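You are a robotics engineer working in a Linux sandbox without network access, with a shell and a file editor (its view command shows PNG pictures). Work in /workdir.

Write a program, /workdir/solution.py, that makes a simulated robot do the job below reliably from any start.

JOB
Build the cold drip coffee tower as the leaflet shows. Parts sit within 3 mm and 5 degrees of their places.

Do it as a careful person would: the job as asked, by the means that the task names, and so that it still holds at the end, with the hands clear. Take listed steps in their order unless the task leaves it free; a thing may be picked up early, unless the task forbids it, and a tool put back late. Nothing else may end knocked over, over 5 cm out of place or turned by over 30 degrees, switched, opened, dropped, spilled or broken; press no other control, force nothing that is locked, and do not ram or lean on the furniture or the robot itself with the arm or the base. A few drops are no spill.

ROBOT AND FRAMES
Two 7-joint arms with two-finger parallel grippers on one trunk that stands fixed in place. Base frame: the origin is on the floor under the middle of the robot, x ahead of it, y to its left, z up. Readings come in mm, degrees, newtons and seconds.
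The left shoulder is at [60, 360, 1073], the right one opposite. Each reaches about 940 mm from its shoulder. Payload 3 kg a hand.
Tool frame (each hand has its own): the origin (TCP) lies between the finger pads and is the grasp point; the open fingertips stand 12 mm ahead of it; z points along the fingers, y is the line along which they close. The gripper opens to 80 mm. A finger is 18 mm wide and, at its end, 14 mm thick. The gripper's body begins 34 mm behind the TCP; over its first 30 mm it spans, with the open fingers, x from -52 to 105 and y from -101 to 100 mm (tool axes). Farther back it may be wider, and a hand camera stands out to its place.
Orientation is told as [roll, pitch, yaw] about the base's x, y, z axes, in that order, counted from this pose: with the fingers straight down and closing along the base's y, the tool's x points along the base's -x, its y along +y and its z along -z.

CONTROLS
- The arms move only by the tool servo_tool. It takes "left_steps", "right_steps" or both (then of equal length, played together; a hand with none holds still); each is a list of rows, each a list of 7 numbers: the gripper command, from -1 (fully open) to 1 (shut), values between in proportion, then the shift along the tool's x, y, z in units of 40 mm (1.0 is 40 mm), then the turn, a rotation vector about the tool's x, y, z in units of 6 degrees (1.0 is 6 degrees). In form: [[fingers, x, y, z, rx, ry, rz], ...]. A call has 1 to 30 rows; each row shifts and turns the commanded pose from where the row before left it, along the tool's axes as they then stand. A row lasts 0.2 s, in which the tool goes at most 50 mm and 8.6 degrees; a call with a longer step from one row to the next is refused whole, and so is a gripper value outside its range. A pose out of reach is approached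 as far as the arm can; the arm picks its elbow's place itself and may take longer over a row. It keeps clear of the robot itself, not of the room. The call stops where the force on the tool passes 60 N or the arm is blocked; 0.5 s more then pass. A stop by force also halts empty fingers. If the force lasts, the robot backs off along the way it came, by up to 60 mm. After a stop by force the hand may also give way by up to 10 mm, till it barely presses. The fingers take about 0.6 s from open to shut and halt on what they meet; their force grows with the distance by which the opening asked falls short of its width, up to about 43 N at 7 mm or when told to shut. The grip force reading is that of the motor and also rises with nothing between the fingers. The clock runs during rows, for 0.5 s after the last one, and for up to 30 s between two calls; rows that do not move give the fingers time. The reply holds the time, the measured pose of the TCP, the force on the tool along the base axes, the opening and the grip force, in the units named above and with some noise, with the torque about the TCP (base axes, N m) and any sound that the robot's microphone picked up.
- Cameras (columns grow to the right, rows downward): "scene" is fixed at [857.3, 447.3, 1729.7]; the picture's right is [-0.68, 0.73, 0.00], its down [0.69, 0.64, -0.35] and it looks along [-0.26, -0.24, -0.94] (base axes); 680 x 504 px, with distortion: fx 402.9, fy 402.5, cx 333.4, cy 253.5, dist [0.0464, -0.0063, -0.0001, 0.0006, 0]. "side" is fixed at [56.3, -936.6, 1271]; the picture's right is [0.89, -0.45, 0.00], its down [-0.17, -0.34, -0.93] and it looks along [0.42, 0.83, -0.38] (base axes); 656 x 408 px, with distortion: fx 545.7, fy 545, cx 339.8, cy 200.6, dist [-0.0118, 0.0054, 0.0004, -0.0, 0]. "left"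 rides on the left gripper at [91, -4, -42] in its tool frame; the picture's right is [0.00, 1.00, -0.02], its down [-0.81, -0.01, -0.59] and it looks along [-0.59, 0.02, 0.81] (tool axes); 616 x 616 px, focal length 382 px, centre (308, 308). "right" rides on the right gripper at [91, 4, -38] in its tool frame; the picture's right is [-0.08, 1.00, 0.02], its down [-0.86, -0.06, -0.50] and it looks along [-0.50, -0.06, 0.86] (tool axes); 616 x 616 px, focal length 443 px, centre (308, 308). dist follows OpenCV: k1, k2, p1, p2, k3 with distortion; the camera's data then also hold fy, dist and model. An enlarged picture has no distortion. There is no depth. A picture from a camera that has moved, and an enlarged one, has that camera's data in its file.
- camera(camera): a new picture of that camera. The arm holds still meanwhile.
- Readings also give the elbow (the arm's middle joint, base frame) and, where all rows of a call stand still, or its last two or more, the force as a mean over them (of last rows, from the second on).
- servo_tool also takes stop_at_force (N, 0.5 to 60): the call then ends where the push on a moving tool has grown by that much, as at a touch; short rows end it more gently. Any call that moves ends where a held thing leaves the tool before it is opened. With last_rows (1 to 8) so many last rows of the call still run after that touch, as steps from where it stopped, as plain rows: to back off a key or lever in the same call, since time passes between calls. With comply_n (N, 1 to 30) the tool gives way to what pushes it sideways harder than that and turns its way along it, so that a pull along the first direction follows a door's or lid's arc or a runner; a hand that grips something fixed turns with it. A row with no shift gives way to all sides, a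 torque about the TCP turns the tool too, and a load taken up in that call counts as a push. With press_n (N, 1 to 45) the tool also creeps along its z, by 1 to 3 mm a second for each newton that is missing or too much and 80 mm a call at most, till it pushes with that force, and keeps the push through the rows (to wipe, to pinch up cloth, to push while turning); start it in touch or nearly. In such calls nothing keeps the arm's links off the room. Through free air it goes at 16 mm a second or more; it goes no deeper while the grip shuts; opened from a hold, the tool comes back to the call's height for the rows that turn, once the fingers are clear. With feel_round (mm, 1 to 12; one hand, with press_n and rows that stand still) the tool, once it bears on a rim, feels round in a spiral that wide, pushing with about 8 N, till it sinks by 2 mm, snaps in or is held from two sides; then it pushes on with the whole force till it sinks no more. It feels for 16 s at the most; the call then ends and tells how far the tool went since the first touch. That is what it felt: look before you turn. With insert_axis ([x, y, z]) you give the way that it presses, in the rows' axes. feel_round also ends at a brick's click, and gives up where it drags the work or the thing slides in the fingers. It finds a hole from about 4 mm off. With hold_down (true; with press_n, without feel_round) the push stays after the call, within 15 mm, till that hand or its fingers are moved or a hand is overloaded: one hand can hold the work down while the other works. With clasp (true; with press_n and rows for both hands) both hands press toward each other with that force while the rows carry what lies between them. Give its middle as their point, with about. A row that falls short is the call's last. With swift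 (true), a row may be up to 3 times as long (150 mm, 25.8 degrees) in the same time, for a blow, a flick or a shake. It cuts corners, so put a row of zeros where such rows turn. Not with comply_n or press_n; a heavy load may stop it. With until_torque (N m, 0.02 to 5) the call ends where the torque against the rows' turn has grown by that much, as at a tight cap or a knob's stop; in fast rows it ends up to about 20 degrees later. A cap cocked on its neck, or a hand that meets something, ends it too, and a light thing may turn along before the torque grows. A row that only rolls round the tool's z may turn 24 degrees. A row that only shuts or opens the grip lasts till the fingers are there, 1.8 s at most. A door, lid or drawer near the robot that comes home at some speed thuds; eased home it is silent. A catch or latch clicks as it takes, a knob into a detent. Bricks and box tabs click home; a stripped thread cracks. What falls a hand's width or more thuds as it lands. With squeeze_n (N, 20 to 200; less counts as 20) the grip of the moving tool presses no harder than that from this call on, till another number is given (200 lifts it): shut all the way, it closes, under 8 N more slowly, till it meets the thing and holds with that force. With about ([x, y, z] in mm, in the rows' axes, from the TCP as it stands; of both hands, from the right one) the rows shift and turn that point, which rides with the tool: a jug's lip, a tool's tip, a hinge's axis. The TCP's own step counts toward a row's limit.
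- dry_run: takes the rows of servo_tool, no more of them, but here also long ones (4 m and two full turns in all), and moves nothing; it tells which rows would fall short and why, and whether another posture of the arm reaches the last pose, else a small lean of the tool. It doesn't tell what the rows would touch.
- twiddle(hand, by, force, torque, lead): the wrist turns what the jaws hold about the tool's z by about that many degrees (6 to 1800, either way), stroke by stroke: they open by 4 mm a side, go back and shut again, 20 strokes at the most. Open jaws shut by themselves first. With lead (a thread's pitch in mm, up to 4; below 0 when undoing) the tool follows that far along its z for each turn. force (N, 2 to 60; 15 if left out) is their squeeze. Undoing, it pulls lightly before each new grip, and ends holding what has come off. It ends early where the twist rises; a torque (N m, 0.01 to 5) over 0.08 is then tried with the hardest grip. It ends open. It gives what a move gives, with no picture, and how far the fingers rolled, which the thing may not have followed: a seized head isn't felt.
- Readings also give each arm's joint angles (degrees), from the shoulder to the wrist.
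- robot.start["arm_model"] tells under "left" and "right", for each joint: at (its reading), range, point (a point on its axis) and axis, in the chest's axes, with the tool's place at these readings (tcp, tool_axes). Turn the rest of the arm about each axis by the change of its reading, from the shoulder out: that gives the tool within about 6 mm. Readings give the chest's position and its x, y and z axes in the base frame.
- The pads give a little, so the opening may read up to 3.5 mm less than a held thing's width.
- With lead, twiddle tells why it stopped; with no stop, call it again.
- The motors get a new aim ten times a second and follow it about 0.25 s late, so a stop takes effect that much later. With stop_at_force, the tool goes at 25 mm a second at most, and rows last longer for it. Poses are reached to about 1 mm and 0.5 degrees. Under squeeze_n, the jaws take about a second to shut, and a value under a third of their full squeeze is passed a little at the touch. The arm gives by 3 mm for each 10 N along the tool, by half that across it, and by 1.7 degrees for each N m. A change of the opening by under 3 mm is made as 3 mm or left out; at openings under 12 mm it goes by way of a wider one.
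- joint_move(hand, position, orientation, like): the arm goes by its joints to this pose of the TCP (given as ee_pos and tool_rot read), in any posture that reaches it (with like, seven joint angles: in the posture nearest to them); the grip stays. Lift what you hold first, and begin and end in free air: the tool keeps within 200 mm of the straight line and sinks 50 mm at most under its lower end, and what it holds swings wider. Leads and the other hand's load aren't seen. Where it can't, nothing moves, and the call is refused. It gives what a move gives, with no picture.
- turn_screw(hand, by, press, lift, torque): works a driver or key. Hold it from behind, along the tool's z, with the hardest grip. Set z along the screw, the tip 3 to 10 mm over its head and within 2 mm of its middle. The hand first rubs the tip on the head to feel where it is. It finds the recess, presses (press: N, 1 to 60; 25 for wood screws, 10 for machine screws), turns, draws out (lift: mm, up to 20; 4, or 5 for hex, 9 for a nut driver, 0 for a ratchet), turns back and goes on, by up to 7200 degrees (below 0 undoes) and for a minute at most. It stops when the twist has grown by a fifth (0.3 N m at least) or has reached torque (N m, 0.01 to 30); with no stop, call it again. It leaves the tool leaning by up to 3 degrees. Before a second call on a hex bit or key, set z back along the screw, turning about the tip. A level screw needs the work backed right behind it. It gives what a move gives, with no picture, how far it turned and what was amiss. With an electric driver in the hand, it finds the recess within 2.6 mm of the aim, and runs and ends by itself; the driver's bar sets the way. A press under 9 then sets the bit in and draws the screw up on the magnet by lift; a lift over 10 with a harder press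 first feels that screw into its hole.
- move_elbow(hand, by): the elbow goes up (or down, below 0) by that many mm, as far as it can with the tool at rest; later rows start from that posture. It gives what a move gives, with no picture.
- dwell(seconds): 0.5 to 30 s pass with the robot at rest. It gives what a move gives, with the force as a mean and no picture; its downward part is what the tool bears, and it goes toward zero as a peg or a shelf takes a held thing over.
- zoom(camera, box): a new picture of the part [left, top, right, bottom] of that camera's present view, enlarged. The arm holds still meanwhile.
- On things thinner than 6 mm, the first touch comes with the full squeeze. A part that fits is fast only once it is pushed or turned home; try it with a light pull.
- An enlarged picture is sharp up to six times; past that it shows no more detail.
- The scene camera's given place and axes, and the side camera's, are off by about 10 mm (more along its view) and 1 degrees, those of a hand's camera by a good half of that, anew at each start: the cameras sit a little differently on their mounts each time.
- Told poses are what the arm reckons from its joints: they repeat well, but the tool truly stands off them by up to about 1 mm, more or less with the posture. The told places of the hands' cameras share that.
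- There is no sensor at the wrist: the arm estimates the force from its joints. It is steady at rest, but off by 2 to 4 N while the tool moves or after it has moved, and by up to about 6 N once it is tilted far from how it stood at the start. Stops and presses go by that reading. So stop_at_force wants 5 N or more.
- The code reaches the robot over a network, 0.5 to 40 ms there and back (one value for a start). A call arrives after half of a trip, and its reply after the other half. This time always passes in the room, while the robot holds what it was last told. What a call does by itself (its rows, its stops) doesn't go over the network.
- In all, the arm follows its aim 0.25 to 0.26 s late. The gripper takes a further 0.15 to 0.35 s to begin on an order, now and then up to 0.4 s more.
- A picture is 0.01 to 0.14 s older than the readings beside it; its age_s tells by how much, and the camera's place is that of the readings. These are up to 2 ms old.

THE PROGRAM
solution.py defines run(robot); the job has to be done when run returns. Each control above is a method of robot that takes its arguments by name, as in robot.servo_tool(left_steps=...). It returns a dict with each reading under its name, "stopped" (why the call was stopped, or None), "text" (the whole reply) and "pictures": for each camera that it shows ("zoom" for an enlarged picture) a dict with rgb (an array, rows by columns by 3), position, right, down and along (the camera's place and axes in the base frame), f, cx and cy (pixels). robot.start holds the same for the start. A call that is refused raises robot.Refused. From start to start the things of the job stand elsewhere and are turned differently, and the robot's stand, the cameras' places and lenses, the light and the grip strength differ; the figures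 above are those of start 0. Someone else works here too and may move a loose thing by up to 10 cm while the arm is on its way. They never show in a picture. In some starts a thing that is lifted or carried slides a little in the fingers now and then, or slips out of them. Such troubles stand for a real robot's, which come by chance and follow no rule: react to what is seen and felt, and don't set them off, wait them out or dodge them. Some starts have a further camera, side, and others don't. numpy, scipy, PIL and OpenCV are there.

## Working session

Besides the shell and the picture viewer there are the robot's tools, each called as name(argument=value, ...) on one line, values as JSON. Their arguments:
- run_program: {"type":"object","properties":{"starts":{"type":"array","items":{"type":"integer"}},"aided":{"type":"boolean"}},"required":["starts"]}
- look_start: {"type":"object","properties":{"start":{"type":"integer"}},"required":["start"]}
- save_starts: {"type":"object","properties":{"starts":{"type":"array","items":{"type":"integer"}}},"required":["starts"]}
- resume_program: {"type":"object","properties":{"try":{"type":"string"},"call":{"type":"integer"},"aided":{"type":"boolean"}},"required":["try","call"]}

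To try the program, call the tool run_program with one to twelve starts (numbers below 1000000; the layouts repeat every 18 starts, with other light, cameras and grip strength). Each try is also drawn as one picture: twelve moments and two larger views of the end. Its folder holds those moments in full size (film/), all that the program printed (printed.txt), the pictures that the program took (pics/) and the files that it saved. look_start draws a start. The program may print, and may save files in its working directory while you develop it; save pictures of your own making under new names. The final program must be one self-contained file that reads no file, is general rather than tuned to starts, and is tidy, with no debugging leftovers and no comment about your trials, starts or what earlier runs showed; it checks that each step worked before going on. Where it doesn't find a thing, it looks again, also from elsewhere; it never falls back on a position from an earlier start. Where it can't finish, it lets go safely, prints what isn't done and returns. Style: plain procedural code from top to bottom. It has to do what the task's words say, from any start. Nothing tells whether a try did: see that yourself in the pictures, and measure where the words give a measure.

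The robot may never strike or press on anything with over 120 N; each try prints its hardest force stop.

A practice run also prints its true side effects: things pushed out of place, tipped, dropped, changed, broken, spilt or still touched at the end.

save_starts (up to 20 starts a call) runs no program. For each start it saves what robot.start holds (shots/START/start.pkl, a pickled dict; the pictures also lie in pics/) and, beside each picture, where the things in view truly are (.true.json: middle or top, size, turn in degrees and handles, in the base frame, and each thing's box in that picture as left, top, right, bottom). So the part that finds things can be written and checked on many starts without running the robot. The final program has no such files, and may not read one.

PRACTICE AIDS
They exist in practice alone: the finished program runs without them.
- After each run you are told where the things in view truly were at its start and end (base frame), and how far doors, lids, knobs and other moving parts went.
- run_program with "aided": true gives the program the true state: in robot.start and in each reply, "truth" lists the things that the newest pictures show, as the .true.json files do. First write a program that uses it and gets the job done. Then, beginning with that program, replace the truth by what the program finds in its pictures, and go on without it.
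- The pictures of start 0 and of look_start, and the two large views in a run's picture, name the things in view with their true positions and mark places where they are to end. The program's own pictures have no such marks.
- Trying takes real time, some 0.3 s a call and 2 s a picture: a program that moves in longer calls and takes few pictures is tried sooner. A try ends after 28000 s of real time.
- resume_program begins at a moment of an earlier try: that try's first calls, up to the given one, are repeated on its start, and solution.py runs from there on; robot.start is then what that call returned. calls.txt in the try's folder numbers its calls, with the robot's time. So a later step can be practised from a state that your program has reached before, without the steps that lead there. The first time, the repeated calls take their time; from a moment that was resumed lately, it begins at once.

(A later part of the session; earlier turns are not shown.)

View /workdir/v/f.png

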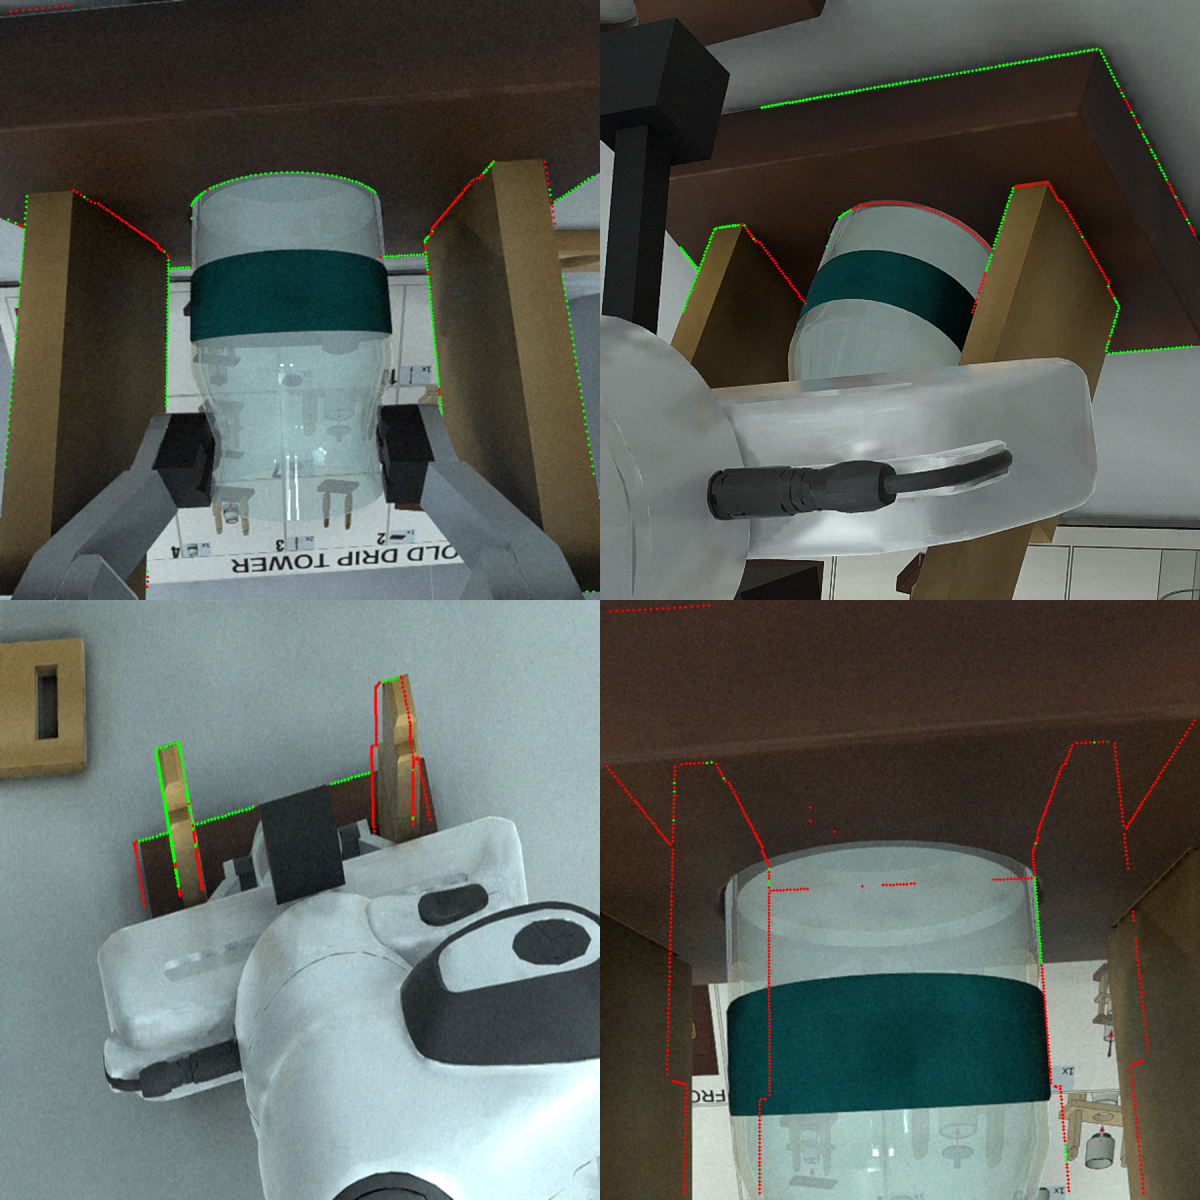

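```bash
cd /workdir && wc -l src/*.py && cat build.sh
```

```text
   231 src/1_shapes.py
   212 src/2_vision.py
   237 src/3_survey.py
   292 src/4_arms.py
   309 src/5_plan.py
   128 src/6_moves.py
   211 src/7_sight.py
   266 src/8_job.py
   100 src/dev.py
    43 src/x_base.py
    19 src/x_feel.py
    33 src/x_kin.py
  2081 total
#!/bin/bash
cd /workdir; cat src/[0-9]_*.py > solution.py; [ "$1" = final ] || cat src/dev.py >> solution.py; python3 -c "import solution" && wc -l solution.py
```

```bash
cd /workdir && cat src/0_*.py src/1_shapes.py 2>/dev/null
```

```text
"""Build the cold drip coffee tower.

The hand cameras survey the table and calibrate themselves, and a model of each part is fitted to
the edges in their pictures. Each part is then taken with a grasp that is free and within reach both
on the table and at the tower, measured in the fingers against its seat, lowered with a force guard
and checked in its place. Lengths are in mm, angles in degrees, and poses are 4 x 4 matrices.
"""
import itertools
import warnings
from types import SimpleNamespace

import cv2
import numpy as np
from scipy import ndimage
from scipy.optimize import least_squares
from scipy.sparse.csgraph import dijkstra
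from scipy.spatial import ConvexHull, cKDTree
from scipy.spatial.transform import Rotation

# ---------------------------------------------------------------------------------------------
# Poses
# ---------------------------------------------------------------------------------------------

UP = np.array([0.0, 0.0, 1.0])


def frame(rotation, position):
    pose = np.eye(4)
    pose[:3, :3], pose[:3, 3] = rotation, position
    return pose


def shift(x=0.0, y=0.0, z=0.0):
    return frame(np.eye(3), (x, y, z))


def turn(x=0.0, y=0.0, z=0.0):
    """The pose of a rotation vector."""
    return frame(Rotation.from_rotvec([x, y, z], degrees=True).as_matrix(), 0.0)


def inverse(pose):
    return np.linalg.inv(pose)


def apply(pose, points):
    """Points (n x 3) taken through a pose, or through a stack of poses."""
    return np.asarray(points, float) @ np.swapaxes(pose[..., :3, :3], -1, -2) + pose[..., None, :3, 3]


def length(vectors):
    vectors = np.asarray(vectors)
    return np.sqrt(np.einsum("...i,...i", vectors, vectors))


def unit(vectors):
    return vectors / (length(vectors)[..., None] + 1e-12)


def turn_between(a, b):
    """The rotation vector from pose a to pose b, in the axes of a."""
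    return Rotation.from_matrix(a[:3, :3].T @ b[:3, :3]).as_rotvec(degrees=True)


def lean(pose):
    """The angle between a pose's z axis and the vertical."""
    return np.degrees(np.arccos(np.clip(pose[..., 2, 2], -1, 1)))


# ---------------------------------------------------------------------------------------------
# The kit. Each shape stands as in the tower, with its origin in the middle of its underside.
# Widths and heights are proportions: their two scales are measured in the survey.
# ---------------------------------------------------------------------------------------------

def box(half_x, half_y, low, high, stuff=None, holes=(), x=0.0, bevel=0.0):
    return SimpleNamespace(round=False, a=half_x, b=half_y, low=low, high=high, stuff=stuff, holes=holes, x=x,
                           bevel=bevel)


def drum(radius, low, high, stuff=None, holes=()):
    return SimpleNamespace(**{**vars(box(radius, radius, low, high, stuff, holes)), "round": True})


SLOT = 58.0


def slots(half_y, low, high):
    return [box(6.5, half_y, low, high, x=side * SLOT) for side in (-1, 1)]


SHAPES = {
    "base": [box(85, 55, 2, 28, "dark", slots(20.5, 6, 28) + [drum(30.5, 23, 28)], bevel=1), box(70, 40, 0, 2)],
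    "upright": [box(6, 20, 0, 23, "pale", bevel=1.5), box(6, 30, 20.2, 114.7, "pale", bevel=1),
                box(6, 17, 111, 211, "pale", bevel=2.5), box(6, 10, 206, 231, "pale", bevel=3)],
    "carafe": [drum(29.8, 1, 50, "glass", [drum(27.5, 4, 50)]), drum(30.3, 22, 42, "teal", [drum(29.9, 22, 42)]),
               drum(28.5, 50, 58, "blur"), drum(26, 58, 67, "blur"), drum(24.3, 67, 86.5, "glass", [drum(21.8, 67, 86.5)])],
    "pale shelf": [box(80, 30, 0, 14, "pale", slots(17.5, 0, 14) + [drum(19.5, 0, 14)], bevel=1)],
    "grounds glass": [drum(19, 0.5, 15.5, "teal"), drum(27, 12, 62, "glass", [drum(24.5, 15, 62)]),
                      drum(24.2, 15.5, 42, "coffee")],
    "shower screen": [drum(22.4, 0.3, 2.7, "sieve"), drum(3.5, 2.7, 28, "steel")],
    "dark shelf": [box(80, 30, 0, 14, "dark", slots(10.5, 0, 14) + [drum(22.5, 0, 14)], bevel=1)],
    "water tank": [drum(22, 0.5, 16, "teal", [drum(5.5, 0.5, 16)]), drum(31, 12, 88, "glass", [drum(28.3, 15, 88)])],
    "drip valve": [drum(2, 0, 9, "brass"), drum(5, 9, 24, "brass"), drum(9, 24, 28, "brass"), drum(3, 28, 108, "steel"),
                   drum(6, 108, 127.3, "brass")],
    "tank lid": [drum(27.5, 0.5, 7, "teal", [drum(6.8, 0.5, 7)]), drum(31, 7, 19, "dark", [drum(6.8, 7, 19)])],
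    "valve holder": [box(27.5, 27.5, 0, 28, "pale", [drum(5.5, 4, 28)], bevel=1)],
}

# Colours, as multiples of the colour of the table top.
COLOURS = {"pale": (1.3, 0.98, 0.55), "dark": (0.5, 0.33, 0.27), "teal": (0.12, 0.6, 0.62),
           "coffee": (0.38, 0.26, 0.23), "brass": (1.3, 0.98, 0.25), "glass": (1.1, 1.25, 1.23),
           "steel": (1.1, 1.1, 1.1), "sieve": (0.9, 0.9, 0.9), "pad": (0.3, 0.3, 0.3), "finger": (1.05, 1.05, 1.05)}
CLEARNESS = {"glass": 0.45, "blur": np.nan}

# All that is known of the robot and the room. It is filled anew by each run.
W = SimpleNamespace()


def scaled(solid, wide, tall):
    return SimpleNamespace(round=solid.round, a=solid.a * wide, b=solid.b * wide, x=solid.x * wide,
                           low=solid.low * tall, high=solid.high * tall, stuff=solid.stuff, bevel=solid.bevel * wide,
                           holes=[scaled(hole, wide, tall) for hole in solid.holes])


def thing(solids, pose, kind=None):
    return SimpleNamespace(solids=solids, pose=pose, kind=kind)


def part(kind, pose):
    return thing([scaled(solid, W.wide, W.tall) for solid in SHAPES[kind]], pose, kind)


def moved(item, pose):
    return thing(item.solids, pose, item.kind)


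def ball(item):
    """The middle and radius of a sphere round a thing."""
    low, high = min(s.low for s in item.solids), max(s.high for s in item.solids)
    across = max(s.a if s.round else np.hypot(s.a, s.b) for s in item.solids)
    return item.pose[:3, 3] + item.pose[:3, 2] * (low + high) / 2, np.hypot(across, (high - low) / 2)


def solid_distance(solid, points):
    """Signed distances from points, in the solid's frame, to the solid."""
    x, y = points[..., 0] - solid.x, points[..., 1]
    gaps = [abs(points[..., 2] - (solid.low + solid.high) / 2) - (solid.high - solid.low) / 2]
    gaps += [np.hypot(x, y) - solid.a] if solid.round else [abs(x) - solid.a, abs(y) - solid.b]
    result = np.sqrt(sum(np.maximum(gap, 0) ** 2 for gap in gaps)) + np.minimum(np.max(gaps, axis=0), 0)
    for hole in solid.holes:
        if hole.a > 15 and hole.low == solid.low and not solid.round:
            result = np.maximum(result, hole.a - np.hypot(x, y))
    return result


def ray_span(solid, eye, rays):
    """Where rays from the eye enter and leave a solid, its holes aside. They miss where enter >= leave."""
    eye, half_z = eye - (solid.x, 0, (solid.low + solid.high) / 2), (solid.high - solid.low) / 2
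    slabs, enter, leave = [(UP, half_z)], -np.inf, np.inf
    if solid.round:
        flat = rays[:, 0] ** 2 + rays[:, 1] ** 2
        middle = -(rays[:, :2] @ eye[:2]) / flat
        half = np.sqrt(np.maximum(middle ** 2 - (eye[:2] @ eye[:2] - solid.a ** 2) / flat, 0))
        enter, leave = middle - half, middle + half
    else:
        for axis, half in zip(np.eye(3), (solid.a, solid.b)):
            slabs += [(axis, half)] + [(axis + side * UP, half + half_z - solid.bevel) for side in (-1, 1) if solid.bevel]
    for normal, half in slabs:
        speed = rays @ normal
        middle, spread = -(eye @ normal) / speed, abs(half / speed)
        enter, leave = np.maximum(enter, middle - spread), np.minimum(leave, middle + spread)
    return np.maximum(enter, 0), leave


def render(items, eye, rays):
    """The depth of the first opaque hit along each ray and the colour to expect there (nan if unknown)."""
    depth, colour, panes = np.full(len(rays), np.inf), np.ones((len(rays), 3)), []
    for item in items:
        middle, radius = ball(item)
        near = np.flatnonzero(length(middle - eye) ** 2 - (rays @ (middle - eye)) ** 2 < radius ** 2)
        local_eye, local_rays = (eye - item.pose[:3, 3]) @ item.pose[:3, :3], rays[near] @ item.pose[:3, :3] + 1e-9
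        for solid in item.solids if len(near) else ():
            enter, leave = ray_span(solid, local_eye, local_rays)
            hit, far_wall, light = enter, leave, np.ones(len(near))
            for hole in solid.holes:
                start, end = ray_span(hole, local_eye, local_rays)
                into = (start < end) & (start < enter + 1e-4)
                hit, far_wall = np.where(into, end, hit), np.where(start < end, end, enter)
                if hole.a < 10 and solid.stuff != "teal":
                    light[into & (end > enter + 4)] = 0.4
            if solid.stuff in CLEARNESS:
                for wall in (np.where(hit == enter, enter, leave), far_wall):
                    panes.append((near, np.where(wall < leave - 1e-4, wall, np.inf), solid.stuff))
                continue
            in_front, met = enter < depth[near], hit < np.minimum(leave - 1e-4, depth[near])
            depth[near[met]], colour[near[met]] = hit[met], COLOURS.get(solid.stuff, np.nan)
            colour[near[in_front]] *= light[in_front, None]
    for near, wall, stuff in panes:
        behind = near[wall < depth[near]]
        colour[behind] = CLEARNESS[stuff] * (colour[behind] - COLOURS["glass"]) + COLOURS["glass"]
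    return depth, colour


def outline(solid, eye, spacing):
    """Points and directions along the edges and contours of a solid and its holes, in its frame."""
    points, ways, lines = [], [], []
    if solid.round:
        angles = np.linspace(0, 2 * np.pi, int(2 * np.pi * solid.a / spacing) + 8, endpoint=False)
        for z in (solid.low, solid.high):
            points.append(np.c_[solid.a * np.cos(angles), solid.a * np.sin(angles), np.full(len(angles), z)])
            ways.append(np.c_[-np.sin(angles), np.cos(angles), 0 * angles])
        spread = np.arccos(min(1.0, solid.a / (np.hypot(eye[0], eye[1]) + 1e-9)))
        angles = np.arctan2(eye[1], eye[0]) + np.array([-spread, spread])
        corners = solid.a * np.c_[np.cos(angles), np.sin(angles)]
    else:
        for inset in sorted({solid.bevel, 0.0}, reverse=True):
            corners = np.array([(-1, -1), (1, -1), (1, 1), (-1, 1)]) * (solid.a - inset, solid.b - inset) + (solid.x, 0)
            levels = solid.low + solid.bevel - inset, solid.high - solid.bevel + inset
            lines += [((*corners[k - 1], z), (*corners[k], z)) for k in range(4) for z in levels]
    lines += [((*corner, solid.low + solid.bevel), (*corner, solid.high - solid.bevel)) for corner in corners]
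    for start, end in np.array(lines, float):
        count = int(length(end - start) / spacing) + 1
        points.append(start + ((np.arange(count) + 0.5) / count)[:, None] * (end - start))
        ways.append(np.tile(unit(end - start), (count, 1)))
    for hole in solid.holes:
        hole_points, hole_ways = outline(hole, eye, spacing)
        points.append(hole_points)
        ways.append(hole_ways)
    return np.vstack(points), np.vstack(ways)
```

```bash
cd /workdir && cat src/4_arms.py
```

```text
# ---------------------------------------------------------------------------------------------
# The arms: reach, room and routes
# ---------------------------------------------------------------------------------------------

DOWN = frame(np.diag([-1.0, 1.0, -1.0]), 0.0)
EASY_POSTURE = np.array([10.0, 10.0, 0.0, 110.0, 0.0, 60.0, -45.0])
EASY_RANGE = np.array([110.0, 100.0, 90.0, 110.0, 160.0, 130.0, 260.0])
ROOMY = 40.0

CLUTTER_HEIGHT = 290.0
FLOOR_CELL = 10.0
FLOOR_PLAN = np.stack(np.mgrid[-100:1200:FLOOR_CELL, -900:1000:FLOOR_CELL], axis=-1)


def other(hand):
    return HANDS[1 - HANDS.index(hand)]


def tool_now(hand):
    rotation = Rotation.from_euler("xyz", W.reply[hand + "_tool_rot"], degrees=True).as_matrix()
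    return frame(rotation, W.reply[hand + "_ee_pos"]) @ DOWN @ sag(hand, angles_now(hand)[None])[0]


def angles_now(hand):
    return np.array(W.reply[hand + "_joint angles"], float)


def forward(hand, angles):
    """Tool poses, joint places and joint axes for rows of joint angles."""
    arm, count = W.arms[hand], len(angles)
    poses, points, axes = np.tile(arm.chest, (count, 1, 1)), np.empty((count, 7, 3)), np.empty((count, 7, 3))
    for joint, (point, axis) in enumerate(zip(arm.points, arm.axes)):
        points[:, joint], axes[:, joint] = poses[:, :3, :3] @ point + poses[:, :3, 3], poses[:, :3, :3] @ axis
        turned = Rotation.from_rotvec(np.outer(angles[:, joint] - arm.at[joint], axis), degrees=True)
        poses[:, :3, :3] = poses[:, :3, :3] @ turned.as_matrix()
        poses[:, :3, 3] = points[:, joint] - poses[:, :3, :3] @ point
    return poses @ arm.tool, points, axes


def tool_at(hand, angles):
    return forward(hand, angles[None])[0][0]


def is_at(hand, angles):
    return abs(angles - angles_now(hand)).max() < 12 and length((tool_at(hand, angles) - tool_now(hand))[:, 3]) < 5


def strain(hand, angles):
    """How awkward postures are: far from the easy one, or near a joint's limit."""
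    spare = np.minimum(angles - W.arms[hand].low, W.arms[hand].high - angles)
    return (((angles - EASY_POSTURE) / EASY_RANGE) ** 2 + np.maximum(1 - spare / 15, 0) ** 2).sum(axis=-1)


def span(first, second):
    """How far postures are apart."""
    return length((first - second) * (1, 1, 1, 1, 0.6, 0.6, 0.4))


def pose_keys(poses, strains):
    return np.c_[(poses[:, :3, 3] - 200 * poses[:, :3, 2]) / 250, poses[:, :3, 2], 0.6 * poses[:, :3, 0], 0.3 * strains]


def learn_arm(hand, start):
    """Read an arm's model and draw a stock of postures from which to solve for poses."""
    model = start["arm_model"][hand]
    low, high = np.array(model["range"], float).T + [[8], [-8]]
    low[3] = 36.0
    arm = W.arms[hand] = SimpleNamespace(
        at=model["at"], low=low, high=high, points=np.array(model["point"]), axes=unit(np.array(model["axis"])),
        tool=frame(Rotation.from_matrix(np.transpose(model["tool_axes"])).as_matrix(), model["tcp"]),
        chest=frame(np.transpose(start["chest axes"]), start["chest position"]))
    stock = W.random.uniform(np.maximum(low, EASY_POSTURE - EASY_RANGE), np.minimum(high, EASY_POSTURE + EASY_RANGE),
                             (120000, 7))
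    poses = forward(hand, stock)[0]
    ahead = poses[:, 0, 3] > 300
    arm.stock, arm.index = stock[ahead], cKDTree(pose_keys(poses[ahead], strain(hand, stock[ahead])))


def solve(hand, tools, angles, ease=0.0):
    """Joint angles for tool poses, found from the given ones, and their strain (inf if out of reach)."""
    arm = W.arms[hand]
    for step in range(14 if ease else 7):
        poses, points, axes = forward(hand, angles)
        error = np.c_[(tools[:, :3, 3] - poses[:, :3, 3]) / 250,
                      np.cross(poses[:, :3, :3], tools[:, :3, :3], axis=1).sum(axis=2) / 2]
        slopes = np.concatenate([np.cross(axes, poses[:, None, :3, 3] - points) / 250, axes], axis=2)
        inward = np.clip(angles, arm.low + 15, arm.high - 15) - angles
        drift = np.radians(ease * (step < 9) * (inward + (EASY_POSTURE - angles) * (70 / EASY_RANGE) ** 2))
        needed = error[..., None] - slopes.swapaxes(1, 2) @ drift[..., None]
        change = (slopes @ np.linalg.solve(slopes.swapaxes(1, 2) @ slopes + 0.002 * np.eye(6), needed))[..., 0] + drift
        change /= np.maximum(1, abs(change).max(axis=1, keepdims=True) / 0.5)
        angles = np.clip(angles + np.degrees(change), arm.low, arm.high)
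    return angles, np.where(length(error) < 0.003, strain(hand, angles), np.inf)


def postures(hand, tools, count):
    """For each tool pose, so many solutions in a row, with their strain."""
    nearest = W.arms[hand].index.query(pose_keys(tools, np.zeros(len(tools))), count)[1]
    return solve(hand, np.repeat(tools, count, axis=0), W.arms[hand].stock[nearest.ravel()], ease=0.6)


def finger_things(side, opening):
    base = turn(z=90 - 90 * side) @ shift(y=opening / 2)
    return [thing([box(8.75, 7, -6, 12)], base @ shift(y=7)),
            thing([box(9.5, 4.5, -23, 0)], base @ shift(y=10, z=-5) @ turn(x=32)),
            thing([box(10.5, 7.5, -39, -24)], base @ shift(y=18.5))]


def wrist_things(hand):
    """A hand without its fingers, in its tool frame. The camera comes last."""
    return [thing([box(20, 100, -62, -34), box(31, 102, -142, -54), box(13.5, 18, -86, -43, x=-38.5),
                   drum(46, -290, -95)], np.eye(4)),
            thing([box(32, 8, -8, 8)], shift(58, 0, -84) @ turn(y=-18)),
            thing([box(20, 17, -42, 0, x=2)], shift(*W.told_mount[hand][:3, 3]))]


def spheres_in(items):
    """Spheres that fill things, as rows of x, y, z and radius."""
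    rows = []
    for item, solid in ((item, solid) for item in items for solid in item.solids):
        half = np.array([solid.a, solid.b, (solid.high - solid.low) / 2])
        free, spacing = half - half.min(), max(half.min(), 8.0)
        grid = np.array(list(itertools.product(*(np.linspace(-f, f, int(2 * f / spacing + 1.9)) for f in free))))
        if solid.round:
            grid[:, :2] *= np.minimum(1, free[0] / (length(grid[:, :2]) + 1e-9))[:, None]
        centres = apply(item.pose, grid + (solid.x, 0, solid.low + half[2]))
        rows.append(np.c_[centres, np.full(len(grid), half.min())])
    return np.vstack(rows)


def carried(poses, spheres):
    """Spheres taken along to each of a stack of poses."""
    return np.dstack([apply(poses, spheres[:, :3]), np.tile(spheres[:, 3], (len(poses), 1))])


def hand_spheres(hand, tools, openings):
    """Spheres that fill a hand's body, and others that fill its fingers, at each tool pose."""
    fingers = []
    for side in (-1, 1):
        fingers.append(carried(tools, spheres_in(finger_things(side, 0.0))))
        fingers[-1][..., :3] += (side * np.reshape(openings, (-1, 1)) / 2 * tools[:, :3, 1])[:, None]
    return carried(tools, spheres_in(wrist_things(hand))), np.hstack(fingers)


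def arm_spheres(hand, angles):
    """Spheres round the arm from the elbow to the wrist, for each posture."""
    _, points, axes = forward(hand, angles)
    elbow, wrist, across = points[:, 3], points[:, 4], axes[:, 5] * -SIDES[hand]
    back = axes[:, 4] * np.sign(((elbow - wrist) * axes[:, 4]).sum(axis=1, keepdims=True))
    spheres = [(points[:, 2], 70), (elbow, 100), *((wrist + far * back, 60) for far in (0, 75, 150, 225, 300))]
    spheres += [(wrist + far * back + out * across, size) for far, out, size in ((0, 75, 58), (75, 85, 40), (150, 70, 40))]
    return np.stack([np.c_[centres, np.full(len(centres), size)] for centres, size in spheres], axis=1)


def robot_things(hand, tool, angles, opening):
    """An arm and its hand as things. The camera comes last."""
    links = [thing([drum(0.9 * size, -0.9 * size, 0.9 * size)], shift(*centre))
             for *centre, size in arm_spheres(hand, angles[None])[0]]
    own = finger_things(-1, opening) + finger_things(1, opening) + wrist_things(hand)
    return links + [moved(item, tool @ item.pose) for item in own]


def robot_now(hand):
    return robot_things(hand, tool_now(hand), angles_now(hand), W.reply[hand + "_gripper_width"])


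def gaps(spheres, items):
    """For each row of spheres, the least distance to the things, up to ROOMY."""
    flat = spheres.reshape(-1, 4)
    least, low, high = np.full(len(flat), ROOMY), flat.min(axis=0), flat.max(axis=0)
    for item in items:
        middle, radius = ball(item)
        if length(middle - np.clip(middle, low[:3], high[:3])) < radius + high[3] + ROOMY:
            near = np.flatnonzero(length(flat[:, :3] - middle) < radius + flat[:, 3] + least)
            local = (flat[near, :3] - item.pose[:3, 3]) @ item.pose[:3, :3]
            for solid in item.solids if len(near) else ():
                least[near] = np.minimum(least[near], solid_distance(solid, local) - flat[near, 3])
    return least.reshape(len(spheres), -1).min(axis=1)


def heights(spheres):
    """For each row of spheres, the least height over the table."""
    return (spheres[..., 2] - spheres[..., 3]).min(axis=1) - W.table


def tightness(gap, least):
    """The cost of a gap: endless below the least that will do, and fading as it widens."""
    return np.where(gap < least, np.inf, 14 / (np.clip(gap, least, ROOMY) - least + 3) - 14 / (ROOMY - least + 3))


def on_floor_plan(chart, points):
    """What a chart of the room says under points."""
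    cells = (points[..., :2] - FLOOR_PLAN[0, 0]) / FLOOR_CELL
    return ndimage.map_coordinates(chart, np.moveaxis(cells, -1, 0), order=1, mode="nearest")


def trespass(spheres):
    """The cost of reaching low into room where other things may stand, or are seen to stand."""
    cost, overhead = 0.0, spheres[..., 2] - W.table - CLUTTER_HEIGHT
    for chart, softness in ((W.to_doubt, 60), (W.to_clutter, 10)):
        spare = np.maximum(on_floor_plan(chart, spheres), overhead) - spheres[..., 3]
        cost = cost + np.maximum(20 - spare.min(axis=1), 0) / softness
    return cost


def peril(middles):
    """The cost of holding a part where it would fall far, or miss the table, if it slipped."""
    return np.maximum(70 - on_floor_plan(W.inward, middles), 0) / 45 + (middles[..., 2] - W.table) / 250


def judge_paths(hand, paths, openings, obstacles):
    """The cost of each short path of tool poses (inf if blocked or out of reach) and the joint angles at its end."""
    costs, ends = np.zeros(len(paths)), np.zeros((len(paths), 7))
    shoulder = apply(W.arms[hand].chest, W.arms[hand].points[:1])
    costs[(length(paths[..., :3, 3] - 207 * paths[..., :3, 2] - shoulder) > 806).any(axis=1)] = np.inf
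    for tools in paths.swapaxes(0, 1):
        live = np.flatnonzero(np.isfinite(costs))
        if not len(live):
            return costs, ends
        body, fingers = hand_spheres(hand, tools[live], openings[live])
        gap = np.minimum(gaps(np.hstack([body, fingers]), obstacles), heights(body) - 3)
        costs[live] = np.maximum(costs[live], tightness(np.where(heights(fingers) > 0, gap, 0), 0.5) + trespass(body))
    angles, worst = postures(hand, paths[live, 0], 3)
    for tools in paths[live].swapaxes(0, 1):
        before = angles
        angles, strains = solve(hand, np.repeat(tools, 3, axis=0), angles)
        links = arm_spheres(hand, angles)
        cramp = tightness(np.minimum(gaps(links, obstacles), heights(links)), 10) + trespass(links)
        worst = np.maximum(worst, strains + cramp + (abs(angles - before).max(axis=1) / 30) ** 2)
    best = 3 * np.arange(len(live)) + worst.reshape(-1, 3).argmin(axis=1)
    costs[live], ends[live] = costs[live] + worst[best], angles[best]
    return costs, ends


def judge_postures(hand, angles, obstacles):
    """For each posture, the least gap round the arm and what it holds, and any other cost of passing through it."""
    tools = forward(hand, angles)[0]
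    spheres, cost = [*hand_spheres(hand, tools, W.reply[hand + "_gripper_width"]), arm_spheres(hand, angles)], 0.0
    if hand in W.held:
        item, poses = W.items[W.held[hand].name], tools @ inverse(W.held[hand].pose)
        spheres.append(carried(poses, spheres_in([moved(item, np.eye(4))])))
        tipping = (lean(poses) / (12 if item.kind == "grounds glass" else 45)) ** 2 * item.solids[0].round
        cost = np.minimum(tipping, 8) + peril(spheres[-1][..., :3].mean(axis=1))
    spheres = np.hstack(spheres)
    return np.minimum(gaps(spheres, obstacles), heights(spheres)), cost + trespass(spheres)


def find_route(hand, goal, obstacles):
    """Postures through which the arm gets to the goal posture in straight, free moves. Empty if none is found."""
    ends = np.array([angles_now(hand), goal])
    shares = W.random.uniform(-0.15, 1.15, (200, 1)).clip(0, 1)
    between = ends[0] + shares * (ends[1] - ends[0])
    tools, (start, end) = forward(hand, between)[0], forward(hand, ends)[0]
    tools[:, :3, 3] = start[:3, 3] + shares * (end[:3, 3] - start[:3, 3])
    tools[:, :3, 3] += W.random.normal((-50, 0, 80), (75, 80, 80), (200, 3)) * W.random.uniform(0.2, 1.6, (200, 1))
    if hand in W.held and W.items[W.held[hand].name].solids[0].round:
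        upright = Rotation.from_rotvec(np.cross((tools @ inverse(W.held[hand].pose))[:, :3, 2], UP))
        tools[:, :3, :3] = upright.as_matrix() @ tools[:, :3, :3]
    nodes = np.vstack([ends, solve(hand, tools, between)[0]])
    shortfalls = 6 - judge_postures(hand, ends, obstacles)[0]

    def risk_of(angles):
        """A gap may be narrow only close to an end at which it is so already."""
        gap, cost = judge_postures(hand, angles, obstacles)
        allowance = np.maximum(shortfalls - length(angles[:, None] - ends) * (0.5 + shortfalls.clip(0) / 30), 0)
        return cost + 3 * tightness(gap + allowance.max(axis=1), 3)

    risks = risk_of(nodes)
    given = min(risks[:2].max(), 12.0)
    risks = np.r_[0, 0, np.maximum(risks[2:] - given / 2, 0)]
    spans = span(nodes[:, None], nodes)
    costs, checked = 0.4 + spans / 100 + np.maximum.outer(risks, risks), np.zeros(spans.shape, bool)
    for _ in range(250):
        previous = dijkstra(costs, indices=1, return_predecessors=True)[1]
        if previous[0] < 0:
            break
        route = [0]
        while route[-1] != 1:
            route.append(previous[route[-1]])
        legs = [leg for leg in zip(route, route[1:]) if not checked[leg]]
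        if not legs:
            return [stop for a, b in zip(route, route[1:])
                    for stop in np.linspace(nodes[a], nodes[b], int(spans[a, b] / 60) + 2)[1:]]
        for a, b in legs:
            risk = risk_of(np.linspace(nodes[a], nodes[b], int(spans[a, b] / 2.5) + 3))
            own = max(min(risk[k], 12.0) * (node < 2) for k, node in ((0, a), (-1, b)))
            costs[a, b] = costs[b, a] = 0.4 + spans[a, b] / 100 * (1 + risk.mean()) + 2 * max(risk.max() - own, 0)
            checked[a, b] = checked[b, a] = True
        costs[~checked] *= 1.03
    return []
```

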